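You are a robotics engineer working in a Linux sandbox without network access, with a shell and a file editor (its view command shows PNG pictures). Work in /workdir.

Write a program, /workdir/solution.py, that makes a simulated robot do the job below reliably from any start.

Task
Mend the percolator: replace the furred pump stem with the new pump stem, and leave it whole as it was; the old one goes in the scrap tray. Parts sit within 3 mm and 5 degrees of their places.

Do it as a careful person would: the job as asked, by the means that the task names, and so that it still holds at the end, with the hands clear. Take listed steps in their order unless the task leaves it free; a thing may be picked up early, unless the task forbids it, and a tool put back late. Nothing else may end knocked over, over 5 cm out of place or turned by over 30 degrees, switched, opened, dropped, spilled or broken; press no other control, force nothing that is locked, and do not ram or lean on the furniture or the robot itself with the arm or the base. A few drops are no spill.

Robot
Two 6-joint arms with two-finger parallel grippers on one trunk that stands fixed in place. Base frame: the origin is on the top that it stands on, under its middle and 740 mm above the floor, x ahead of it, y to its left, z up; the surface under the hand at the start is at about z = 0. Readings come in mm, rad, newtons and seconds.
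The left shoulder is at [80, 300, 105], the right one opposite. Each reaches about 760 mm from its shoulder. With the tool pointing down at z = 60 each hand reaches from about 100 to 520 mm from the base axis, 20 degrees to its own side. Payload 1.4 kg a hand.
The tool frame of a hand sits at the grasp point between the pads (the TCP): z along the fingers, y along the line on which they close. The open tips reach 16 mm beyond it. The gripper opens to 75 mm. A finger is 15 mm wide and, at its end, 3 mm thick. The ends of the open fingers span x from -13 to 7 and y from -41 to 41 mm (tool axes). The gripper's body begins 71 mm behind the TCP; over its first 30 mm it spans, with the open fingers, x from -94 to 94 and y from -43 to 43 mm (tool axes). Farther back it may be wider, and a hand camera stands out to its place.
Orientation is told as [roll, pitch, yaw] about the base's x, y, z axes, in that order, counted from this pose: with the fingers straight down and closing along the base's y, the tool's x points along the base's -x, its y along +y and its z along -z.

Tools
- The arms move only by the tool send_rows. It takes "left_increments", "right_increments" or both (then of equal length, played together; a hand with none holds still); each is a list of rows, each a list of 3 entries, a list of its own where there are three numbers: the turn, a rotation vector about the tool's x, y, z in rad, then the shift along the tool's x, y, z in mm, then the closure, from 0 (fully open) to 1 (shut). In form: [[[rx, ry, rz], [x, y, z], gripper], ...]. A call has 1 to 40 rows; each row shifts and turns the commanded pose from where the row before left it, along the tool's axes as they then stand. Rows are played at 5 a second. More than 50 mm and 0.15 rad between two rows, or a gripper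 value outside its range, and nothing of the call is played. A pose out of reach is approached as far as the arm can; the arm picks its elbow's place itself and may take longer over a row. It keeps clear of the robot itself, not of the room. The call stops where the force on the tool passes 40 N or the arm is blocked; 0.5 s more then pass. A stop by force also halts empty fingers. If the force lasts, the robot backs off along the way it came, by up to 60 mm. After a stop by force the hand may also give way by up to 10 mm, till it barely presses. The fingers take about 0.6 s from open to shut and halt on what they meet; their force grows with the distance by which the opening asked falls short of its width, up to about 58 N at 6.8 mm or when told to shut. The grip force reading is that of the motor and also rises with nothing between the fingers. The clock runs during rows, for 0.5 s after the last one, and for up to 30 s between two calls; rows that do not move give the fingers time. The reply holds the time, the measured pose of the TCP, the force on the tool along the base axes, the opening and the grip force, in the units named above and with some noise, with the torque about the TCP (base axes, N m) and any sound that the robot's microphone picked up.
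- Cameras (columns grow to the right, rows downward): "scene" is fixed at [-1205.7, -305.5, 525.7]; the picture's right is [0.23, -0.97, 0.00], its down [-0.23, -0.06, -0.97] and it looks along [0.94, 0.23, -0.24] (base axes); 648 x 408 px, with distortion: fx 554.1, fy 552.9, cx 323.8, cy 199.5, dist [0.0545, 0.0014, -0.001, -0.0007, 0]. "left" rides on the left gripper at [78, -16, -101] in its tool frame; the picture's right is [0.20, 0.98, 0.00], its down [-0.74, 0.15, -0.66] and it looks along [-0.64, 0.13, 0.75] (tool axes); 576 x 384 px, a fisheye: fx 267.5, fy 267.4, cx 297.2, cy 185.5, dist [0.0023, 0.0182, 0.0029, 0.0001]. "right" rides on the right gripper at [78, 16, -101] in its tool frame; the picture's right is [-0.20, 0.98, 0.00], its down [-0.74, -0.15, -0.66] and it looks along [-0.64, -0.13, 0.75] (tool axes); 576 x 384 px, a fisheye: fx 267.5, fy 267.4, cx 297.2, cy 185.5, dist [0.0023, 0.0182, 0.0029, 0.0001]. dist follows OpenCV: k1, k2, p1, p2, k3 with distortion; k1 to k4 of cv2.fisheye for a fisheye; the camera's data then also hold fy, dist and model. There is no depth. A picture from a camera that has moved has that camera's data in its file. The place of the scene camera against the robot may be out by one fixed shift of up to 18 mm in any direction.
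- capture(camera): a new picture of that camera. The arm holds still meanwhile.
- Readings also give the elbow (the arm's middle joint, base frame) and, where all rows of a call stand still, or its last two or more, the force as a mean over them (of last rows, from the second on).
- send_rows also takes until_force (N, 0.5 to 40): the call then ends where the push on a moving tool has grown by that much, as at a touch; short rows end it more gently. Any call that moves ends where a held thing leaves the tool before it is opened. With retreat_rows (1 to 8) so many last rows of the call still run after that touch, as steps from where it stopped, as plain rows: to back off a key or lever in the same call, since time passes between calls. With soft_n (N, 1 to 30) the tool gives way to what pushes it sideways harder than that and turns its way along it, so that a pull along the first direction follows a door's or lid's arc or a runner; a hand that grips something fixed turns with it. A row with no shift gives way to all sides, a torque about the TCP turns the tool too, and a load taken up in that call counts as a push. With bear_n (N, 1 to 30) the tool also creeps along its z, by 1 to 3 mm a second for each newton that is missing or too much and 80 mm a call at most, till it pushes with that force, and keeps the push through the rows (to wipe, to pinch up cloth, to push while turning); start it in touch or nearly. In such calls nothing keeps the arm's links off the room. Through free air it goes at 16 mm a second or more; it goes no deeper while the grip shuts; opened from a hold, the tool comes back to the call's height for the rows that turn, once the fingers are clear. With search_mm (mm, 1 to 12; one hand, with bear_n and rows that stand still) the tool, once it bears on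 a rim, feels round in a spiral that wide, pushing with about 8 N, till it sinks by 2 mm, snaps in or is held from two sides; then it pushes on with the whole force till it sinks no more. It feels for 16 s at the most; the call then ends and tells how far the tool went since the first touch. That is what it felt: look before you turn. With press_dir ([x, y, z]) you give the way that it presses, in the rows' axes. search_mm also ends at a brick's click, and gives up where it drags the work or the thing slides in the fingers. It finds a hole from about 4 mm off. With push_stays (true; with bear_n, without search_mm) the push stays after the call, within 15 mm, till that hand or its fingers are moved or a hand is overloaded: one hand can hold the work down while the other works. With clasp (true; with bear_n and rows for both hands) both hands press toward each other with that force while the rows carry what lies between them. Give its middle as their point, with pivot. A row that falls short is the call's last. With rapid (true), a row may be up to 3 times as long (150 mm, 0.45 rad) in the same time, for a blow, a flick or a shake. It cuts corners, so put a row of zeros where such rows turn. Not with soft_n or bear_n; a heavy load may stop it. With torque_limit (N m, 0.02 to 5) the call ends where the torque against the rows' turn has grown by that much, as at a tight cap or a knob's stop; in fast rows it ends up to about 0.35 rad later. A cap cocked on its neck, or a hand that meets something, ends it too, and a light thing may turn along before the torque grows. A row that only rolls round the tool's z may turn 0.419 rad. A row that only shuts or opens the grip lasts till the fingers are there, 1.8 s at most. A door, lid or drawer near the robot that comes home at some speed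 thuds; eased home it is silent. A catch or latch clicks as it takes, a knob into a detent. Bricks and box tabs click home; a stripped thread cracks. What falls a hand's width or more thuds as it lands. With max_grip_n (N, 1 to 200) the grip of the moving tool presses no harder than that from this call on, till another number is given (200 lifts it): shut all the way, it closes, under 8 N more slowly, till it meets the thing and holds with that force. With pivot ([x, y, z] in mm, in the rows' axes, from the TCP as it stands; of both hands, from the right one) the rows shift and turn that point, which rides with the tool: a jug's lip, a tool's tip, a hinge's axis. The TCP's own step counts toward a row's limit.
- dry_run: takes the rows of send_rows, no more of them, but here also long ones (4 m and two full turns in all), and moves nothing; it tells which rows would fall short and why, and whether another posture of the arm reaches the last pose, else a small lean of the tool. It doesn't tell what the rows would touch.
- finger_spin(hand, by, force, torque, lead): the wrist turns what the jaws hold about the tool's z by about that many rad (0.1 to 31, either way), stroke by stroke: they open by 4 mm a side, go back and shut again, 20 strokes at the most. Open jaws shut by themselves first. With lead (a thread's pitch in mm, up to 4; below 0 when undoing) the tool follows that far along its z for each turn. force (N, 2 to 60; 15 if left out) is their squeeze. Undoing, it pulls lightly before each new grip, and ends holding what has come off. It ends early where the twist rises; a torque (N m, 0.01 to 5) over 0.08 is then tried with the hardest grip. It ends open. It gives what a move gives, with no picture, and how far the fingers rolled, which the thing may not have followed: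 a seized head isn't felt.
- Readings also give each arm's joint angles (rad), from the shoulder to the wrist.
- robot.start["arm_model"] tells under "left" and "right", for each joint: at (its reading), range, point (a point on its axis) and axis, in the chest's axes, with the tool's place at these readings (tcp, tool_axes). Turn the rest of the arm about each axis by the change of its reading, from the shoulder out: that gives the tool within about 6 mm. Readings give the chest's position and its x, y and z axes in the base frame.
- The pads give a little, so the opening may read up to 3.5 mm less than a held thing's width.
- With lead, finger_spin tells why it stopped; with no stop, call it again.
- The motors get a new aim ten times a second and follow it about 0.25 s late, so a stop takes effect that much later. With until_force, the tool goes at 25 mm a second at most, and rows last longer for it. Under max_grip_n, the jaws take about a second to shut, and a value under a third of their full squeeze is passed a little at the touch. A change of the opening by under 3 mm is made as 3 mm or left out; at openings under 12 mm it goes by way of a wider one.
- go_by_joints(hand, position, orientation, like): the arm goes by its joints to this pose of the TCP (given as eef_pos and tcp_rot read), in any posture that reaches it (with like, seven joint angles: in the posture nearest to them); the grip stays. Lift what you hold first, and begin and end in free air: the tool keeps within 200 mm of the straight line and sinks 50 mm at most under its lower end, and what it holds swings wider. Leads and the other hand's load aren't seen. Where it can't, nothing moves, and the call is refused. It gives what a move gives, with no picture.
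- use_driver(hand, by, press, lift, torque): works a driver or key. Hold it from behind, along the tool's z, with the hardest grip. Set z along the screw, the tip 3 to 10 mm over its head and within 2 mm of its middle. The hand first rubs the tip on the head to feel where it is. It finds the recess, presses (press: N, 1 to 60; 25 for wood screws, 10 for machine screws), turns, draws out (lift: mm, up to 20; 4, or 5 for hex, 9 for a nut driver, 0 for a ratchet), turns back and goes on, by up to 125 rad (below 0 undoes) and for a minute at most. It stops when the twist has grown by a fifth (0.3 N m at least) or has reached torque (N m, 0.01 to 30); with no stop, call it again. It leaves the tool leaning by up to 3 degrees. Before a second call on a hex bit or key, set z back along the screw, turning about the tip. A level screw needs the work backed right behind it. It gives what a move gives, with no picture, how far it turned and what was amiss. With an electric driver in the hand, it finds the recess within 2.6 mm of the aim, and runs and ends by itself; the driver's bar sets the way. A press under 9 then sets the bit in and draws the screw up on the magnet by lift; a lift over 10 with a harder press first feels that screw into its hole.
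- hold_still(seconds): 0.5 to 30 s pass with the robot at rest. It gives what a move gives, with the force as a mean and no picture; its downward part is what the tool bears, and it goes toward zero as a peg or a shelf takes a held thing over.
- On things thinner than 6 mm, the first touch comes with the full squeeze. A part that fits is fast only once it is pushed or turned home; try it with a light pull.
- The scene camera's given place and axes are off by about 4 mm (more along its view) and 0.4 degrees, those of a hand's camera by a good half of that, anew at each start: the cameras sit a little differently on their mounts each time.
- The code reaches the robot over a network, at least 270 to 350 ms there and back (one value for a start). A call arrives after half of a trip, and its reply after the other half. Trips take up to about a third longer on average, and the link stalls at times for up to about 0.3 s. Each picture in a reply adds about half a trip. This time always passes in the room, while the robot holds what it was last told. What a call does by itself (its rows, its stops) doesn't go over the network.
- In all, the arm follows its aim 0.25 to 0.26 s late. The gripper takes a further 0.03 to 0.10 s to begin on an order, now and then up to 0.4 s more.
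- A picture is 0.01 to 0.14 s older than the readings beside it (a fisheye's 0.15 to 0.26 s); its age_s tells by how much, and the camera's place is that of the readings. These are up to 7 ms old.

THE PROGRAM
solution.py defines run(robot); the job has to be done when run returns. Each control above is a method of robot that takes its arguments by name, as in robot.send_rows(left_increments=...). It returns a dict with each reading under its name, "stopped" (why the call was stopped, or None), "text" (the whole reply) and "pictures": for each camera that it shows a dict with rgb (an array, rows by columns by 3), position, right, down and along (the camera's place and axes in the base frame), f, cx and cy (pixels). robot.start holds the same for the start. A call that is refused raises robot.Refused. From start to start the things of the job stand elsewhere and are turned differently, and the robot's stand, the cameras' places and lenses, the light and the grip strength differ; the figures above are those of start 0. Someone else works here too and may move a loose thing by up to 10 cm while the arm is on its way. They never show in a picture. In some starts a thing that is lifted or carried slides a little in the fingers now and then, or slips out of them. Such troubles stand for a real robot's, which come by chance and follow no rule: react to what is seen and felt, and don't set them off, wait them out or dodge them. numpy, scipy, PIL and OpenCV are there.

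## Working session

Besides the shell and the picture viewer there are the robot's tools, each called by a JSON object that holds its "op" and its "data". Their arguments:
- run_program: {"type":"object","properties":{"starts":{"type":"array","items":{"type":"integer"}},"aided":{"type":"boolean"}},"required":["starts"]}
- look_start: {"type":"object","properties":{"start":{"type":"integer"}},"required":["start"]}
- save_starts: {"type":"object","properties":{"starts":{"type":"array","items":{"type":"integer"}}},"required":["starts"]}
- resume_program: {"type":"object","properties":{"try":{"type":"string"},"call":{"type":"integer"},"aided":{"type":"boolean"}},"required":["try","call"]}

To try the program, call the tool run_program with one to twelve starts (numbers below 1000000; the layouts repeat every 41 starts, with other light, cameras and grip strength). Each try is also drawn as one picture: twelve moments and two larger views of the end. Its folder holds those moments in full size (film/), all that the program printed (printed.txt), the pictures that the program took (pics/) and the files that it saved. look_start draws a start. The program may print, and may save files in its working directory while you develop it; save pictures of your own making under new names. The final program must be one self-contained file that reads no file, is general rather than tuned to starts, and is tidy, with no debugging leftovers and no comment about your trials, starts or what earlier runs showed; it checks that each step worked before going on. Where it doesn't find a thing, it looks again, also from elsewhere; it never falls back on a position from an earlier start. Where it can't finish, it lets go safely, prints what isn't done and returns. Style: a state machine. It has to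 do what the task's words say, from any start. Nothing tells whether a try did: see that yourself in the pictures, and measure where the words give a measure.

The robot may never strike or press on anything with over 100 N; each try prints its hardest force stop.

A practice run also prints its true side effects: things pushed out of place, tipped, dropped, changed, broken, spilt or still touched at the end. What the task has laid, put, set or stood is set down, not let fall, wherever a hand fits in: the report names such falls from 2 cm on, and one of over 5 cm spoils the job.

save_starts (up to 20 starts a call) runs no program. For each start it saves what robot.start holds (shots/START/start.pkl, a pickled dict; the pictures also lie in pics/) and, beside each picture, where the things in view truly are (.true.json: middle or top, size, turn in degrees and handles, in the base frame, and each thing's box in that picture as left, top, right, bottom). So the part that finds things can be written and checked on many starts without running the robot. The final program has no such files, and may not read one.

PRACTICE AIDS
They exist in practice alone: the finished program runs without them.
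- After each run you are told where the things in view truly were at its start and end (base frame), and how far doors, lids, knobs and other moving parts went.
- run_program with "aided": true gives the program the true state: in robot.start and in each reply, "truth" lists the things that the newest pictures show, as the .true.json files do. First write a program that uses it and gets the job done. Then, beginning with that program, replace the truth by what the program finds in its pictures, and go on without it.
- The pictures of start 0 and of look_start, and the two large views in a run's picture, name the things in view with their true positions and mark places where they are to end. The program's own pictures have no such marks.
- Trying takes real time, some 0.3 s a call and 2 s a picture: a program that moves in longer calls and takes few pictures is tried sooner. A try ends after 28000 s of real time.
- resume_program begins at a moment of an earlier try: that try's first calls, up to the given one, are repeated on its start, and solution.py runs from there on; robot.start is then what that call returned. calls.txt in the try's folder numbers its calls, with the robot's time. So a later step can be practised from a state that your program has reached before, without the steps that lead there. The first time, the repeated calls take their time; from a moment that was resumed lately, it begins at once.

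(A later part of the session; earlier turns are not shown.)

View /workdir/runs/081_start270/film.png

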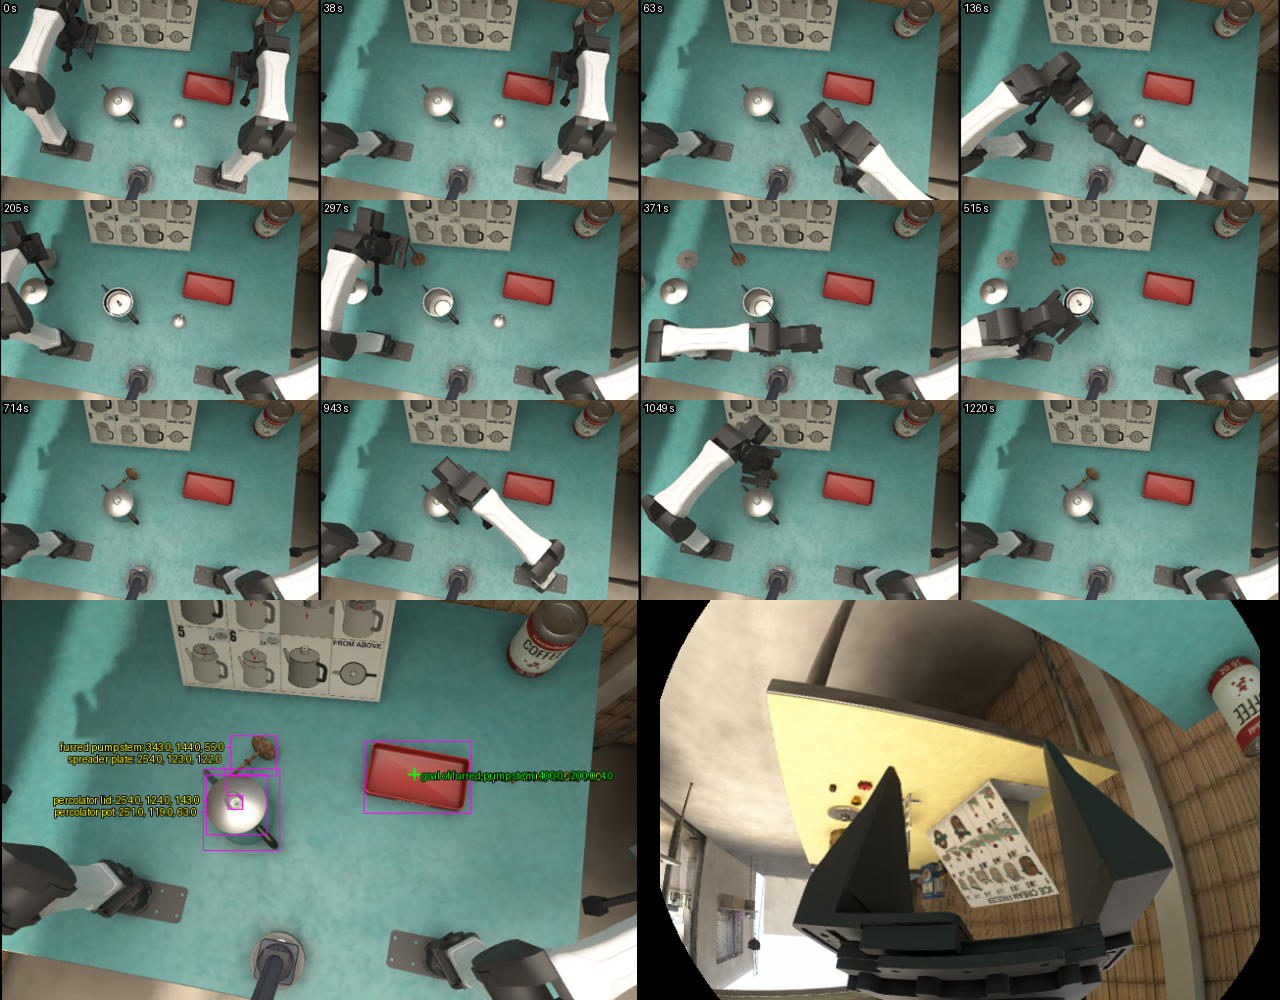

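```bash
cd /workdir && cat src/45_search.py | sed -n 1,175p; sed -n 120,221p src/50_bench.py; sed -n 110,225p src/25_shapes.py
```

```text
class Chart:
    """A square grid on the table."""

    def __init__(self, centre, reach, cell):
        self.cell = cell
        x, y = np.meshgrid(centre[0] + span(reach, cell), centre[1] + span(reach, cell), indexing="ij")
        self.points = np.stack([x, y, 0 * x], axis=-1)

    def cell_of(self, points):
        """The indices of the cells under the points."""
        cells = np.round((points - self.points[0, 0])[..., :2] / self.cell).astype(int)
        return tuple(np.moveaxis(np.clip(cells, 0, len(self.points) - 1), -1, 0))

    def stencil(self, reach):
        """Offsets of the cells round a cell."""
        return np.meshgrid(span(reach, self.cell), span(reach, self.cell), indexing="ij")

    def peaks(self, score, count, apart):
        """The places with the highest scores, at least so many mm apart."""
        score, places = score.copy(), []
        for _ in range(count):
            places.append(self.points[np.unravel_index(np.argmax(score), score.shape)])
            score[np.linalg.norm(self.points - places[-1], axis=-1) < apart] = -np.inf
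        return places


def spread_over(values, stencil):
    """For each cell, the sum of the values round it, weighted by the stencil."""
    return cv2.filter2D(values.astype(np.float32), -1, stencil.astype(np.float32), borderType=cv2.BORDER_CONSTANT)


def ring_evidence(chart, picture, screens, radius, z):
    """For each cell, how much of a level ring round it shows as an edge, and how much is in view."""
    pixels = picture.project(chart.points + z * UP)
    xx, xy, yy, _ = np.moveaxis(sample(slopes_of(picture), pixels), -1, 0)
    u, v = np.gradient(pixels, axis=(0, 1))

    def product(a, b):
        return (a[..., 0] * b[..., 0] * xx + a[..., 1] * b[..., 1] * yy
                + (a[..., 0] * b[..., 1] + a[..., 1] * b[..., 0]) * xy)

    uu, uv, vv = product(u, u), product(u, v), product(v, v)
    sharpness = np.abs(u[..., 0] * v[..., 1] - u[..., 1] * v[..., 0]) / chart.cell ** 2
    usable = in_view(chart.points + z * UP, picture, screens) * np.minimum(sharpness / 0.25, 1)
    strength = np.sqrt(xx + yy)
    weight = usable * strength / (strength + 4) / (uu + vv + 1e-6)
    x, y = chart.stencil(radius + 5)
    ring = np.exp(-0.5 * ((np.hypot(x, y) - radius) / 1.5) ** 2)
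    ring, angle = ring / ring.sum(), 2 * np.arctan2(y, x)
    edge = spread_over(weight * (uu - vv), ring * np.cos(angle)) + spread_over(weight * 2 * uv, ring * np.sin(angle))
    return np.stack([cv2.dilate(edge, np.ones((3, 3), np.uint8)), spread_over(usable, ring)])


def best_views(shape, pose, pictures, screens, count):
    """The pictures that show most of a shape's edges, and from nearest."""
    worth = np.array([len(visible_edges(shape, pose, picture, screens)[0]) ** 2 / length(picture.camera.p - pose.p)
                      for picture in pictures])
    return [pictures[i] for i in np.argsort(-worth)[:count] if worth[i] > 0.4 * worth.max()]


def search_standing(shape, heights, centre, reach, pictures, screens=(), taken=(), lean=0.003):
    """Seeks a shape that stands at one of the heights within reach of centre, clear of the (shape, pose) taken.

    Returns its pose, the share of its edges that the pictures show, and a worth by which finds compare.
    """
    def free(points):
        gaps = [np.linalg.norm(points[..., :2] - pose.p[:2], axis=-1) - other.radius for other, pose in taken]
        return np.min([np.inf + points[..., 0], *gaps], axis=0) > shape.radius - 15

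    chart = Chart(centre, reach, 2.0)
    radius, height = shape.rings[0]
    found = [(upright(at_height(centre, heights[0])), 0.0, 0.0)]
    for z in heights:
        edge, seen = sum(ring_evidence(chart, picture, screens, radius, z + height) for picture in pictures)
        for place in [centre, *chart.peaks(np.where(free(chart.points), edge / (seen + 0.5), -1), 6, 12)]:
            guess = upright(at_height(place, z))
            views = best_views(shape, guess, pictures, screens, 3)
            fits = [fit_standing(shape, guess, [picture], screens, height=2.6, lean=lean) for picture in views]
            if fits and free(fits[0][0].p):
                share = np.mean([share for _, share in fits])
                worth = np.mean([likeness(shape, [pose], [view], screens)[0] for (pose, _), view in zip(fits, views)])
                found.append((upright(np.median([pose.p for pose, _ in fits], axis=0)), share, share * worth))
    return max(found, key=lambda fit: fit[2])


def like_table(hues, table_hue):
    return np.linalg.norm(hues - table_hue, axis=-1) < max(0.1, 0.55 * length(table_hue))


def detail_over(chart, z, free, picture, screens):
    """For each cell, how much detail shows at height z over it, how unlike the table it looks, and if it is in view."""
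    points = chart.points + z * UP
    pixels = picture.project(points)
    xx, _, yy, _ = np.moveaxis(sample(slopes_of(picture), pixels), -1, 0)
    shown = ndimage.binary_erosion(in_view(points, picture, screens), iterations=3)
    hues = sample(picture.hues, pixels)
    odd = ~like_table(hues, np.median(hues[shown & free], axis=0) if np.any(shown & free) else np.zeros(2))
    detail = shown * (xx + yy) / (xx + yy + 25)
    return detail, np.maximum(detail, shown * odd), shown


def search_spring(chart, free, picture, screens):
    """Seeks the spring on the free cells, as a speck on the table. Returns its pose and how sure that is."""
    detail, odd, shown = detail_over(chart, SPRING.radius, free, picture, screens)
    off = np.hypot(*chart.stencil(32))
    within, around = off < 10, np.abs(off - 25) < 7
    score = free * (spread_over(detail, within) / within.sum()
                    - 1.5 * spread_over(odd + 0.1 * ~shown, around) / around.sum())
    fits = []
    for place in chart.peaks(score, 3, 20):
        pose, share = fit_spring(place, [picture], screens)
        fits.append((pose, (share + 0.25) * min(score[chart.cell_of(place)] / 0.5, 1)))
    return max(fits, key=lambda fit: fit[1] * likeness(SPRING, [fit[0]], [picture], screens)[0])


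def search_toppled(chart, free, picture, screens):
    """Seeks a stem that lies on the free cells, as a streak on the table. Returns its pose and how sure that is."""
    rod = STEM.lying(np.zeros(3), 0).to_world(np.arange(30, 131, 20)[:, None] * UP)
    layers = [ndimage.gaussian_filter(np.dstack(detail_over(chart, z, free, picture, screens)[:2]), (1, 1, 0))
              for z in rod[:, 2]]
    yaws, scores = np.radians(np.arange(0, 360, 3)), []
    for yaw in yaws:
        contrasts = []
        for layer, along in zip(layers, rod[:, 0]):
            steps = np.array([[along, side, 0] for side in (0, 15, -15)]) @ turn([0, 0, yaw]).T / chart.cell
            on, left, right = (np.roll(layer, -step[:2], (0, 1)) for step in np.round(steps).astype(int))
            contrasts.append(on[..., 0] - np.maximum(left, right)[..., 1])
        scores.append(free * np.mean(contrasts, axis=0))
    scores, fits = np.array(scores), []
    for _ in range(4):
        i, *cell = best = np.unravel_index(np.argmax(scores), scores.shape)
        place = chart.points[tuple(cell)]
        pose, share = fit_lying(STEM, STEM.lying(place, yaws[i]), [picture], screens)
        fits.append((pose, share * min(scores[best] / 0.35, 1)))
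        alike = np.abs(wrap(yaws - yaws[i])) < 0.3
        scores[alike[:, None, None] & (np.linalg.norm(chart.points - place, axis=-1) < 30)] = -1
    return max(fits, key=lambda fit: fit[1])


def search_overturned(shape, chart, free, picture, screens):
    """Seeks a flat shape that lies on its back, as a blot on the free cells. Returns its pose and how sure that is."""
    table = ndimage.binary_dilation(free, iterations=30)
    _, odd, _ = detail_over(chart, shape.lying(np.zeros(3), 0).p[2], table, picture, screens)
    off = np.hypot(*chart.stencil(shape.radius + 40))
    within, around = off < 0.8 * shape.radius, np.abs(off - shape.radius - 25) < 12
    score = free * (spread_over(odd, within) / within.sum() - 0.5 * spread_over(odd, around) / around.sum())
    fits = [(upright(np.zeros(3)), 0.0)]
    for place in chart.peaks(score, 2, 50):
        if score[chart.cell_of(place)] > 0.3:
            fits.append(fit_overturned(shape, place, [picture], screens))
    return max(fits, key=lambda fit: fit[1])


def sighting_error(shape, pose, pictures, screens):
    """How far from pose the pictures show a shape, or None where they don't show it well."""
    views = [view for view in best_views(shape, pose, pictures, screens, 5) if length(view.camera.p - pose.p) < 450]
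    fits = [fit_standing(shape, pose, [view], screens, across=13, height=12) for view in views]
    errors = [fit.p - pose.p for fit, share in fits if share > 0.62]
    return np.median(errors, axis=0) if errors else None


def darkest(points, pictures, pot_pose):
    """Weights that pick out the rows of points which lie on the pot's dark handle, and how dark the best row looks."""
    total, count = np.zeros((2, len(points)))
    for picture in pictures:
        shown = in_view(points, picture, [(POT, pot_pose)])
        dark = np.clip((90 - sample(picture.tones, picture.project(points)).max(axis=-1)) / 25, 0, 1)
        total, count = total + np.sum(dark * shown, axis=1), count + shown.sum(axis=1)
    score = total / (count + points.shape[1] / 2) + 1e-9
    near = np.linalg.norm(points - points[np.argmax(score)], axis=2).max(axis=1) < 24
    weights = score * near * (score > 0.8 * score.max())
    return weights / weights.sum(), score.max()


def find_handle(pot_pose, pictures, angles):
        if self.pot in parts:
            clouds += [self.bar_points(SPOUT)] + [self.bar_points(HANDLE)] * handle
        return np.concatenate(clouds)

    def obstacles(self, without=(), handle=True):
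        clouds = [self.fixtures, self.points(self.known(without), handle)]
        return np.concatenate(clouds + ([box_points(self.tray, TRAY_SIZE)] if self.tray else []))

    def space(self, arm, width=75.0, near=(), gone=(), held=None, other_pose=None):
        """The room for an arm, whose fingers may touch the parts near; the parts gone are out of the way."""
        other = self.other(arm)
        near = [part for part in near if part not in gone]
        obstacles = self.obstacles([*near, *gone])
        return Space(arm, width, other, other_pose or other.aim, obstacles, self.points(near), held)

    def map_table(self, pictures, cloud):
        """Notes where the table is bare. Where it isn't, all is taken to be as tall as the features near by."""
        bare = bare_table(self.chart, pictures, self.screens())
        bare |= ~ndimage.binary_opening(~bare, np.ones((3, 3)))
        self.free_radius = ndimage.distance_transform_edt(bare) * self.chart.cell
        known = self.obstacles()
        cloud = cloud[(cloud[:, 2] > 12) & (cloud[:, 2] < 300) & (cKDTree(known).query(cloud)[0] > 25)]
        cells = self.chart.points[::2, ::2][~bare[::2, ::2]]
        clouds = [self.fixtures, cloud]
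        for cell in cells[cKDTree(known[:, :2]).query(cells[:, :2])[0] > 35]:
            apart = np.linalg.norm(cloud[:, :2] - cell[:2], axis=1)
            if np.sum(apart < 130) >= 4:
                top = np.percentile(cloud[apart < 220, 2], 95) + 45
                clouds.append(cell + np.arange(top, 0, -22)[:, None] * UP)
        self.fixtures = np.concatenate(clouds)

    def free_spots(self, part, arm):
        """Places on the table in easy reach of the arm, where the part is in the way of nothing."""
        spots = np.array([arm.spot(angle, radius, 0) for angle in range(-60, 91, 8) for radius in (275, 310, 345, 380)])
        room = self.free_radius[self.chart.cell_of(spots)] - 10
        lanes = [other.pose.p + back * unit(arm.base - other.pose.p)
                 for other in self.known([part]) if other.host is None for back in range(0, 171, 10)]
        room = np.minimum(room, cKDTree(np.array(lanes)[:, :2]).query(spots[:, :2])[0] - 35)
        room = np.minimum(room, cKDTree(self.obstacles(self.with_riders(part))[:, :2]).query(spots[:, :2])[0] - 15)
        for other in self.known([part]):
            if other.fallen:
                room = np.minimum(room, np.linalg.norm(spots - other.pose.p, axis=1) - 170)
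        return spots[room > part.shape.radius + 20]

    def open_table(self, chart, part):
        """Which cells of a chart are bare table, save for this part."""
        obstacles = cKDTree(self.obstacles(self.with_riders(part))[:, :2])
        gaps = obstacles.query(chart.points[..., :2], distance_upper_bound=9)[0]
        return (self.free_radius[self.chart.cell_of(chart.points)] > 0) & (gaps > 8)

    def taken(self, part):
        """Shapes and poses of the other things that stand on the table."""
        return [(other.shape, other.pose) for other in self.known([part])
                if other.host is None and other.pose.p[2] < 15]

    def sight(self, part, centre, reach, picture):
        """The pose in which a picture shows a part standing or lying on the table near centre, or None."""
        screens, finds = self.screens(self.with_riders(part)), []
        if part.shape is not SPRING:
            found = search_standing(part.shape, [0], centre, reach, [picture], screens, self.taken(part), 0.02)
            finds.append(found[:2])
        chart = Chart(centre, reach + 80, 3.0)
        free = self.open_table(chart, part) & (np.linalg.norm(chart.points - at_height(centre, 0), axis=-1) < reach)
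        screens += [(BEAD, upright(middle)) for middle in self.bar_middles(np.vstack([HANDLE, SPOUT]))]
        if part.waists:
            finds.append((search_spring if part.shape is SPRING else search_toppled)(chart, free, picture, screens))
        elif part.rim:
            finds.append(search_overturned(part.shape, chart, free, picture, screens))
        finds = [(share * len(visible_edges(part.shape, pose, picture, screens)[0]), pose)
                 for pose, share in finds if share > FOUND + 0.05]
        return max(finds, key=lambda find: find[0], default=(0, None))[1]

    def block(self, spot):
        """Notes that something unseen is in the way at a spot on the table."""
        self.fixtures = np.concatenate([self.fixtures, surface_points([(20, 0), (20, 20)], 10.0) + spot])


def view_poses(space, point, near_pitch, screens):
    """Poses above all things from which the camera of the space's arm shows the point, the best first."""
    arm, poses, costs = space.arm, [], []
    for pitch, z, swing, ahead in itertools.product(range(0, 61, 10), (185, 215, 245), (0, -30, 30, -60, 60),
                                                    (18, 11, 25)):
        yaw = arm.outward(point) + np.radians(swing)
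        eye = pointing(yaw, pitch) @ arm.mount.p
        rise = z + eye[2] - point[2]
        if z > point[2] + 50:
            away = rise * np.tan(np.radians(pitch + ahead))
            poses.append(Pose(at_height(point - away * heading(yaw) - eye, z), pointing(yaw, pitch)))
            costs.append(0.04 * np.hypot(away, rise) + 0.1 * abs(swing) + 0.1 * abs(pitch - near_pitch)
                         + 1.5 * abs(ahead - 18) + 0.3 * max(point[2] + 75 - z, 0))
    ease = space.ease([[pose] for pose in poses])
    around = point + 25 * np.array([heading(angle) for angle in np.arange(6) * np.pi / 3])
    screened = []
    for i in np.argsort(costs - ease):
        eye = (poses[i] * arm.mount).p
        if ease[i] > 8:
            hidden = max([shape.hides(at.to_local(around), at.to_local(eye)).sum() for shape, at in screens], default=0)
            if hidden < 2:
                yield poses[i]
            else:
                screened.append((hidden, len(screened), poses[i]))
    yield from (pose for _, _, pose in sorted(screened))
    pixels, normals = in_picture(picture, pose.to_world(points), directions @ pose.R.T)
    offsets = np.arange(-reach - 0.5, reach + 0.6, 0.5)
    if not len(points):
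        return points, pixels, normals, np.zeros(0)
    strength, usable = edge_strength(picture, pixels[:, None] + offsets[:, None] * normals[:, None], normals[:, None])
    inner = strength[:, 1:-1]
    peaks = (inner >= strength[:, :-2]) & (inner > strength[:, 2:]) & usable[:, :-2] & usable[:, 2:]
    worth = peaks * inner / (inner + 4) * np.exp(-0.5 * (offsets[1:-1] / reach) ** 2)
    rows, best = np.arange(len(points)), worth.argmax(axis=1)
    before, peak, after = (strength[rows, best + i] for i in range(3))
    offset = offsets[best + 1] + 0.25 * (after - before) / np.maximum(2 * peak - before - after, 1e-6)
    weight = np.where(worth[rows, best] > 0, peak / (peak + 4), 0) * (peak > 1.2)
    return points, pixels + np.where(weight > 0, offset, 0)[:, None] * normals, normals, weight


def fit_shape(shape, guess, pictures, screens=(), spread=(5, 5, 3, 0.002, 0.002), reaches=(3, 2, 1.5, 1.5), prior=None):
    """The pose near guess at which the shape's edges fit the pictures, and the share of them that do.

    spread tells how far the place (mm) and the lean (rad) may well be from prior, or else from guess.
    """
    prior = prior or guess

    def pose_of(x):
        return Pose(prior.p + x[:3], prior.R @ turn([x[3], x[4], 0]))

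    def residuals(x):
        pose = pose_of(x)
        return np.concatenate([np.sum((picture.project(pose.to_world(points)) - pixels) * normals, axis=1) * weight
                               for picture, (points, pixels, normals, weight) in zip(pictures, matches)])[:, None]

    x = np.concatenate([guess.p - prior.p, np.cross(UP, guess.R[:, 2] @ prior.R)[:2]])
    for reach in reaches:
        matches = [match_edges(shape, pose_of(x), picture, screens, reach) for picture in pictures]
        x = robust_fit(residuals, x, 0, spread, 0.25 * reach, 3)
    weights = np.concatenate([match[3] for match in matches])
    fitting = (weights > 0) & (np.abs(residuals(x)[:, 0]) < weights)
    return pose_of(x), float(fitting.sum() / (len(weights) + 5))


def span(reach, step):
    """Values from -reach to reach, with 0 in the middle."""
    count = int(round(reach / step))
    return step * np.arange(-count, count + 1)


def best_fit(shape, poses, pictures, screens, spread, prior, tries=4):
    """Fits the shape from the likeliest few of these poses; returns the best pose and its share of fitting edges."""
    scores = likeness(shape, poses, pictures, screens, thin=2)
    marks = np.array([np.concatenate([pose.p, 40 * pose.R[:, 2]]) for pose in poses])
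    fits = []
    for _ in range(tries):
        best = int(np.argmax(scores))
        fits.append(fit_shape(shape, poses[best], pictures, screens, spread, prior=prior))
        scores[np.linalg.norm(marks - marks[best], axis=1) < 2.0] = -1
    return max(fits, key=lambda fit: likeness(shape, [fit[0]], pictures, screens)[0])


def fit_standing(shape, guess, pictures, screens=(), across=6.0, height=4.0, lean=0.003):
    """Fits a shape that stands within so many mm of guess."""
    poses = [guess.shifted([x, y, z]) for x in span(across, 1.0) for y in span(across, 1.0) for z in span(height, 1.3)]
    return best_fit(shape, poses, pictures, screens, (across, across, max(height / 2, 0.05), lean, lean), guess)


def fit_leaning(shape, guess, pictures, screens):
    """Fits a shape whose base is about at guess, and which may lean by some degrees."""
    shifts, leans = itertools.product(span(4, 2), span(4, 2), span(2, 2)), span(0.09, 0.03)
    poses = [guess * Pose(shift, turn([a, b, 0])) for shift in shifts for a in leans for b in leans]
    return best_fit(shape, poses, pictures, screens, (4, 4, 2, 0.08, 0.08), guess)


def fit_among(shape, guesses, offsets, pictures, screens, spread):
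    """Fits a shape that is about at one of the guesses, shifted by one of the offsets."""
    ranked = []
    for guess in guesses:
        scores = likeness(shape, [guess.shifted(offset) for offset in offsets], pictures, screens, thin=2)
        ranked.append((scores.max(), guess.shifted(offsets[np.argmax(scores)])))
    ranked.sort(key=lambda entry: -entry[0])
    fits = [fit_shape(shape, pose, pictures, screens, spread) for _, pose in ranked[:4]]
    return max(fits, key=lambda fit: likeness(shape, [fit[0]], pictures, screens)[0])


def fit_lying(shape, guess, pictures, screens=()):
    """Fits a long shape that lies near guess; the shorter it is, the more it may be turned from there."""
    middle, yaw = shape.middle(guess), bearing(guess.R[:, 2])
    offsets = [x * heading(yaw) + y * heading(yaw + np.pi / 2)
               for x in span(5 + shape.height / 8, 1.5) for y in span(6, 1.2)]
    guesses = [shape.lying(middle, angle) for angle in yaw + span(min(24 / shape.height, np.pi / 2), 3 / shape.height)]
    return fit_among(shape, guesses, offsets, pictures, screens, (3, 3, 2, 0.1, 0.02))


def fit_overturned(shape, place, pictures, screens):
    """Fits a flat shape that lies on its back near place."""
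    offsets = [(x, y, 0) for x in span(24, 2) for y in span(24, 2)]
    guesses = [shape.lying(place, yaw, rest) for rest, tilt in enumerate(shape.rests)
               for yaw in np.radians(range(0, 360, 8 if tilt < 180 else 360))]
    return fit_among(shape, guesses, offsets, pictures, screens, (3, 3, 2, 0.05, 0.03))


def fit_spring(place, pictures, screens):
    """Fits the spring, which stands or lies on the table near place."""
    fits = [fit_standing(SPRING, upright(at_height(place, 0)), pictures, screens, height=2.6),
            fit_lying(SPRING, SPRING.lying(place, 0), pictures, screens)]
    return max(fits, key=lambda fit: likeness(SPRING, [fit[0]], pictures, screens)[0])


def fit_held(shape, guess, picture, pivot):
    """Fits a shape that may have slid down between the fingers and turned about the point pivot."""
    across = picture.tool.R[:, 1]
    level = unit(np.cross(across, UP))
    turned = [Pose(pivot, turn(across * angle)) * guess.shifted(-pivot) for angle in span(0.21, 0.03)]
    fits = []
    for slide in (0, 9, 18):
        poses = [pose.shifted(x * level + (z - slide) * UP) for pose in turned for x in span(5, 1) for z in span(5, 1)]
        pose, share = best_fit(shape, poses, [picture], (), (4, 4, 4, 0.05, 0.05), guess.shifted(-slide * UP), tries=5)
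        fits.append((share * likeness(shape, [pose], [picture])[0] * (1 - 0.005 * slide), pose, share))
    return max(fits, key=lambda fit: fit[0])[1:]
```

```bash
cd /workdir && ls runs/081_start270/p | sort -n | awk -F. '$1>294' | tr '\n' ' '; python vf.py 81_start270 4 0.72 0 297:raw 299:raw 301:raw 303:raw 305:raw 307:raw 309:raw 311:raw 2>&1 | tail -1; cat t_over.py | head -30
```

```text
sl0.pkl sl1.pkl sl2.pkl sl3.pkl sl4.pkl sl5.pkl sl6.pkl sl7.pkl sl8.pkl sl9.pkl sr0.pkl sr1.pkl sr2.pkl sr3.pkl sr4.pkl sr5.pkl sr6.pkl sr7.pkl sr8.pkl sr9.pkl 297.pkl 299.pkl 301.pkl 303.pkl 305.pkl 307.pkl 309.pkl 312.pkl 315.pkl 318.pkl 320.pkl 322.pkl 324.pkl 328.pkl 330.pkl 333.pkl 335.pkl 337.pkl 339.pkl 341.pkl 343.pkl 345.pkl 347.pkl 349.pkl 351.pkl 353.pkl 355.pkl 358.pkl 361.pkl 363.pkl 365.pkl 367.pkl 369.pkl 373.pkl 377.pkl 379.pkl 382.pkl 384.pkl 386.pkl 389.pkl 391.pkl 393.pkl 395.pkl 397.pkl 399.pkl 401.pkl 403.pkl 405.pkl 407.pkl 410.pkl 413.pkl 415.pkl 417.pkl 419.pkl 421.pkl 425.pkl 429.pkl 431.pkl 434.pkl 437.pkl 439.pkl 441.pkl 443.pkl FileNotFoundError: [Errno 2] No such file or directory: '/workdir/runs/081_start270/p/311.pkl'
"""t_over.py RUN ck part key first last: sight offline"""
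import sys,time
from dims import *
from vf import rundir
def bench_of(d,ck):
    W,(J,st)=pickle.load(open(f'{d}/ck_{ck}.pkl','rb')); B=J.bench
    for p,f in zip(B.parts,Bench(J.arms).parts): p.__dict__.update({k:v for k,v in f.__dict__.items() if k not in('host','place','shifted','astray','lost')})
    J.planner=Planner(B); return J
if __name__=='__main__':
    d=rundir(sys.argv[1]); J=bench_of(d,sys.argv[2]); B=J.bench; part=getattr(B,sys.argv[3]); O=[];L=[]
    for n in range(int(sys.argv[5]),int(sys.argv[6])):
        if not os.path.exists(f'{d}/p/{n}.pkl'): continue
        p=load(f'{d}/p/{n}.pkl'); t=[t for k,t in p.T.items() if sys.argv[4] in k][0]; c=np.array(t['centre'],float)
        t0=time.time(); screens=B.screens([part]); chart=Chart(p.camera.p,530,3.0)
        free=B.open_table(chart,part)&(np.linalg.norm(chart.points-at_height(p.camera.p,0),axis=-1)<450)
        pose,q=search_overturned(part.shape,chart,free,p,screens); t1=time.time()-t0
        ps,qs,_=search_standing(part.shape,[0],p.camera.p,450,[p],screens,B.taken(part),0.02)
        print(n,'view' if in_view(c[None],p,screens)[0] else '-   ','d%.0f'%length(c-p.camera.p),'| over',(part.shape.middle(pose)-c).round(),'q %.2f tilt %.0f yaw %.0f foot %.1f'%(q,lean_of(pose.R[:,2]),np.degrees(bearing(pose.R[:,2])),part.footing(pose)[2]),'| stand',(part.shape.middle(ps)-c).round(),'%.2f'%qs,'%.1fs'%t1)
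        if q>0.45: O.append(draw(p,[(part.shape,pose)],3,130));L.append(str(n))
    if O: montage(O[:12],'v/m.png',4,1,L[:12])
```

```bash
cd /workdir && python vf.py 81_start270 4 0.72 0 297:raw 299:raw 301:raw 303:raw 305:raw 307:raw 309:raw 312:raw 315:raw 318:raw 320:raw 322:raw 2>&1 | tail -1
```

```text
(no output)
```

View /workdir/v/m.png

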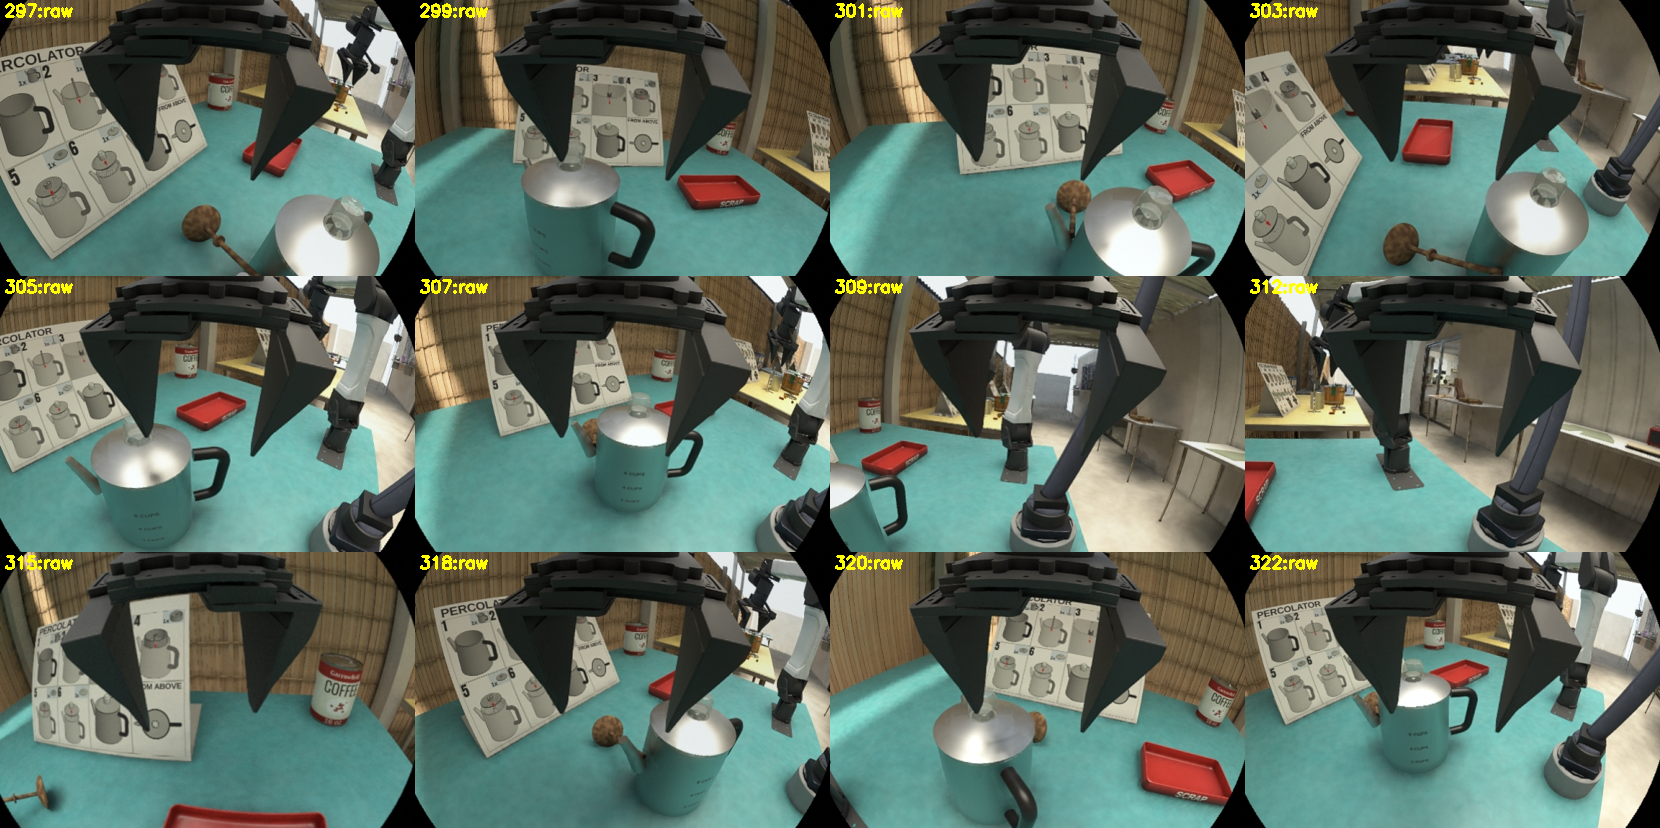

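```bash
cd /workdir && cat > t_slip.py <<'EOF'
import glob,re
K={'lid':'percolid','spreader plate':'spreaplat','basket':'grounbask','spring':'baskespri','furred stem':'furrestem','new stem':'newstem'}
N=0
for d in sorted(glob.glob('runs/0*_start*')):
    try: L=open(d+'/log.txt').read().splitlines()
    except FileNotFoundError: continue
    if not any('== level' in l for l in L): continue
    N+=1
    for i,l in enumerate(L):
        if 'left the tool' in l:
            a=[x for x in L[:i] if re.match('== (approach|reach_handle)',x)]
            if not a: continue
            m=re.search(r'call \d+ \w+ (.*?) -> (.*?) pitch',a[-1])
            if not m: continue
            T=[x for x in L[i:] if x.startswith('   T ')][1:2]
            t=re.search(K[m.group(1)]+r' ([^|]*)',T[0]) if T else None
            print(d[5:],m.group(1),'->',m.group(2),'| at',re.search(r'\[[^\]]*\]',l).group(0),'|',t and t.group(1))
print(N)
EOF
python t_slip.py
```

```text
027_start19 spring -> new stem | at [288.5, 94.6, 178.8] | [90.0, 153.0] [-3.0, 16.0] t90
027_start24 basket -> new stem | at [335.6, 304.3, 172.9] | [357.0, 310.0] [0.0, 40.0] t0 
027_start25 spreader plate -> [395.5 478.3   0. ] | at [414.3, 292.3, 146.4] | [417.0, 281.0] [0.0, 15.0] t0 
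027_start29 spreader plate -> [395.5 478.4   0. ] | at [281.6, 411.9, 204.0] | [303.0, 393.0] [0.0, 15.0] t0 
027_start31 spreader plate -> [417.  430.1   0. ] | at [406.4, 163.0, 139.6] | [418.0, 156.0] [115.0, 130.0] t0 
027_start31 spreader plate -> [417.  430.1   0. ] | at [407.8, 162.3, 139.0] | [423.0, 156.0] [115.0, 130.0] t0 
031_start27 lid -> pot | at [341.7, 314.0, 185.4] | [337.0, 338.0] [0.0, 47.0] t0 
031_start32 lid -> [257.8 491.2   0. ] | at [347.9, 360.8, 142.2] | [351.0, 336.0] [0.0, 47.0] t0 
031_start33 spreader plate -> [395.6 478.4   0. ] | at [390.7, 475.5, 47.5] | [394.0, 476.0] [0.0, 15.0] t0 
031_start33 spring -> new stem | at [274.0, 84.8, 179.6] | [303.0, 104.0] [4.0, 20.0] t0
041_start44 lid -> pot | at [328.7, 338.2, 162.0] | [342.0, 362.0] [0.0, 47.0] t0 
041_start66 spring -> new stem | at [215.6, 200.7, 176.7] | [248.0, 249.0] [0.0, 16.0] t0
041_start74 lid -> [257.8 491.1   0. ] | at [305.8, 426.7, 122.3] | [332.0, 406.0] [0.0, 47.0] t0 
041_start74 lid -> [197.5 538.3   0. ] | at [246.2, 333.4, 231.7] | [242.0, 299.0] [0.0, 47.0] t0 
045_start109 lid -> [257.8 491.    0. ] | at [350.5, 275.4, 183.3] | [365.0, 299.0] [-36.0, 85.0] t138 
045_start115 basket -> new stem | at [225.0, 588.7, 120.4] | [247.0, 609.0] [0.0, 40.0] t0 
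045_start115 lid -> pot | at [254.1, 484.8, 175.7] | [252.0, 491.0] [0.0, 47.0] t0 
045_start93 spreader plate -> new stem | at [253.4, 262.6, 195.5] | [294.0, 312.0] [0.0, 15.0] t180 
069_start202 basket -> new stem | at [326.2, 217.5, 130.7] | [337.0, 242.0] [0.0, 40.0] t0 
069_start213 lid -> pot | at [242.5, 489.1, 199.4] | [249.0, 483.0] [0.0, 47.0] t0 
069_start218 lid -> pot | at [273.5, 416.0, 112.4] | [274.0, 441.0] [0.0, 47.0] t0 
072_start228 lid -> pot | at [303.1, 420.2, 207.5] | [311.0, 427.0] [0.0, 47.0] t0 
072_start231 lid -> [257.7 491.    0. ] | at [348.0, 103.2, 204.5] | [355.0, 112.0] [120.0, 167.0] t0 
072_start231 lid -> [257.7 491.    0. ] | at [306.5, 450.5, 124.4] | [353.0, 433.0] [0.0, 47.0] t0 
072_start231 new stem -> [439.  326.5   0. ] | at [180.1, 148.1, 208.0] | [275.0, 143.0] [-37.0, 71.0] t101 
072_start233 lid -> [257.7 491.1   0. ] | at [345.5, 351.4, 153.8] | [389.0, 339.0] [0.0, 47.0] t0 
080_start249 lid -> [257.9 490.9   0. ] | at [329.1, 372.6, 142.5] | [340.0, 347.0] [0.0, 47.0] t0 
081_start264 basket -> new stem | at [330.3, 320.2, 81.7] | [339.0, 320.0] [0.0, 40.0] t0 
081_start266 lid -> [258. 491.   0.] | at [335.4, 163.4, 193.4] | [338.0, 166.0] [120.0, 167.0] t0 
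081_start268 furred stem -> [ 338. -200.    4.] | at [422.4, 146.4, 168.5] | [334.0, 246.0] [-30.0, 63.0] t101 
081_start270 furred stem -> [ 398. -200.    4.] | at [423.3, 65.6, 188.7] | [343.0, 144.0] [-6.0, 115.0] t65 
081_start271 basket -> [250.1 629.1   0. ] | at [340.6, 130.7, 184.3] | [348.0, 125.0] [75.0, 115.0] t0
081_start271 furred stem -> [ 402. -200.    4.] | at [449.4, 274.2, 193.6] | [435.0, 277.0] [0.0, 137.0] t0 
81
```

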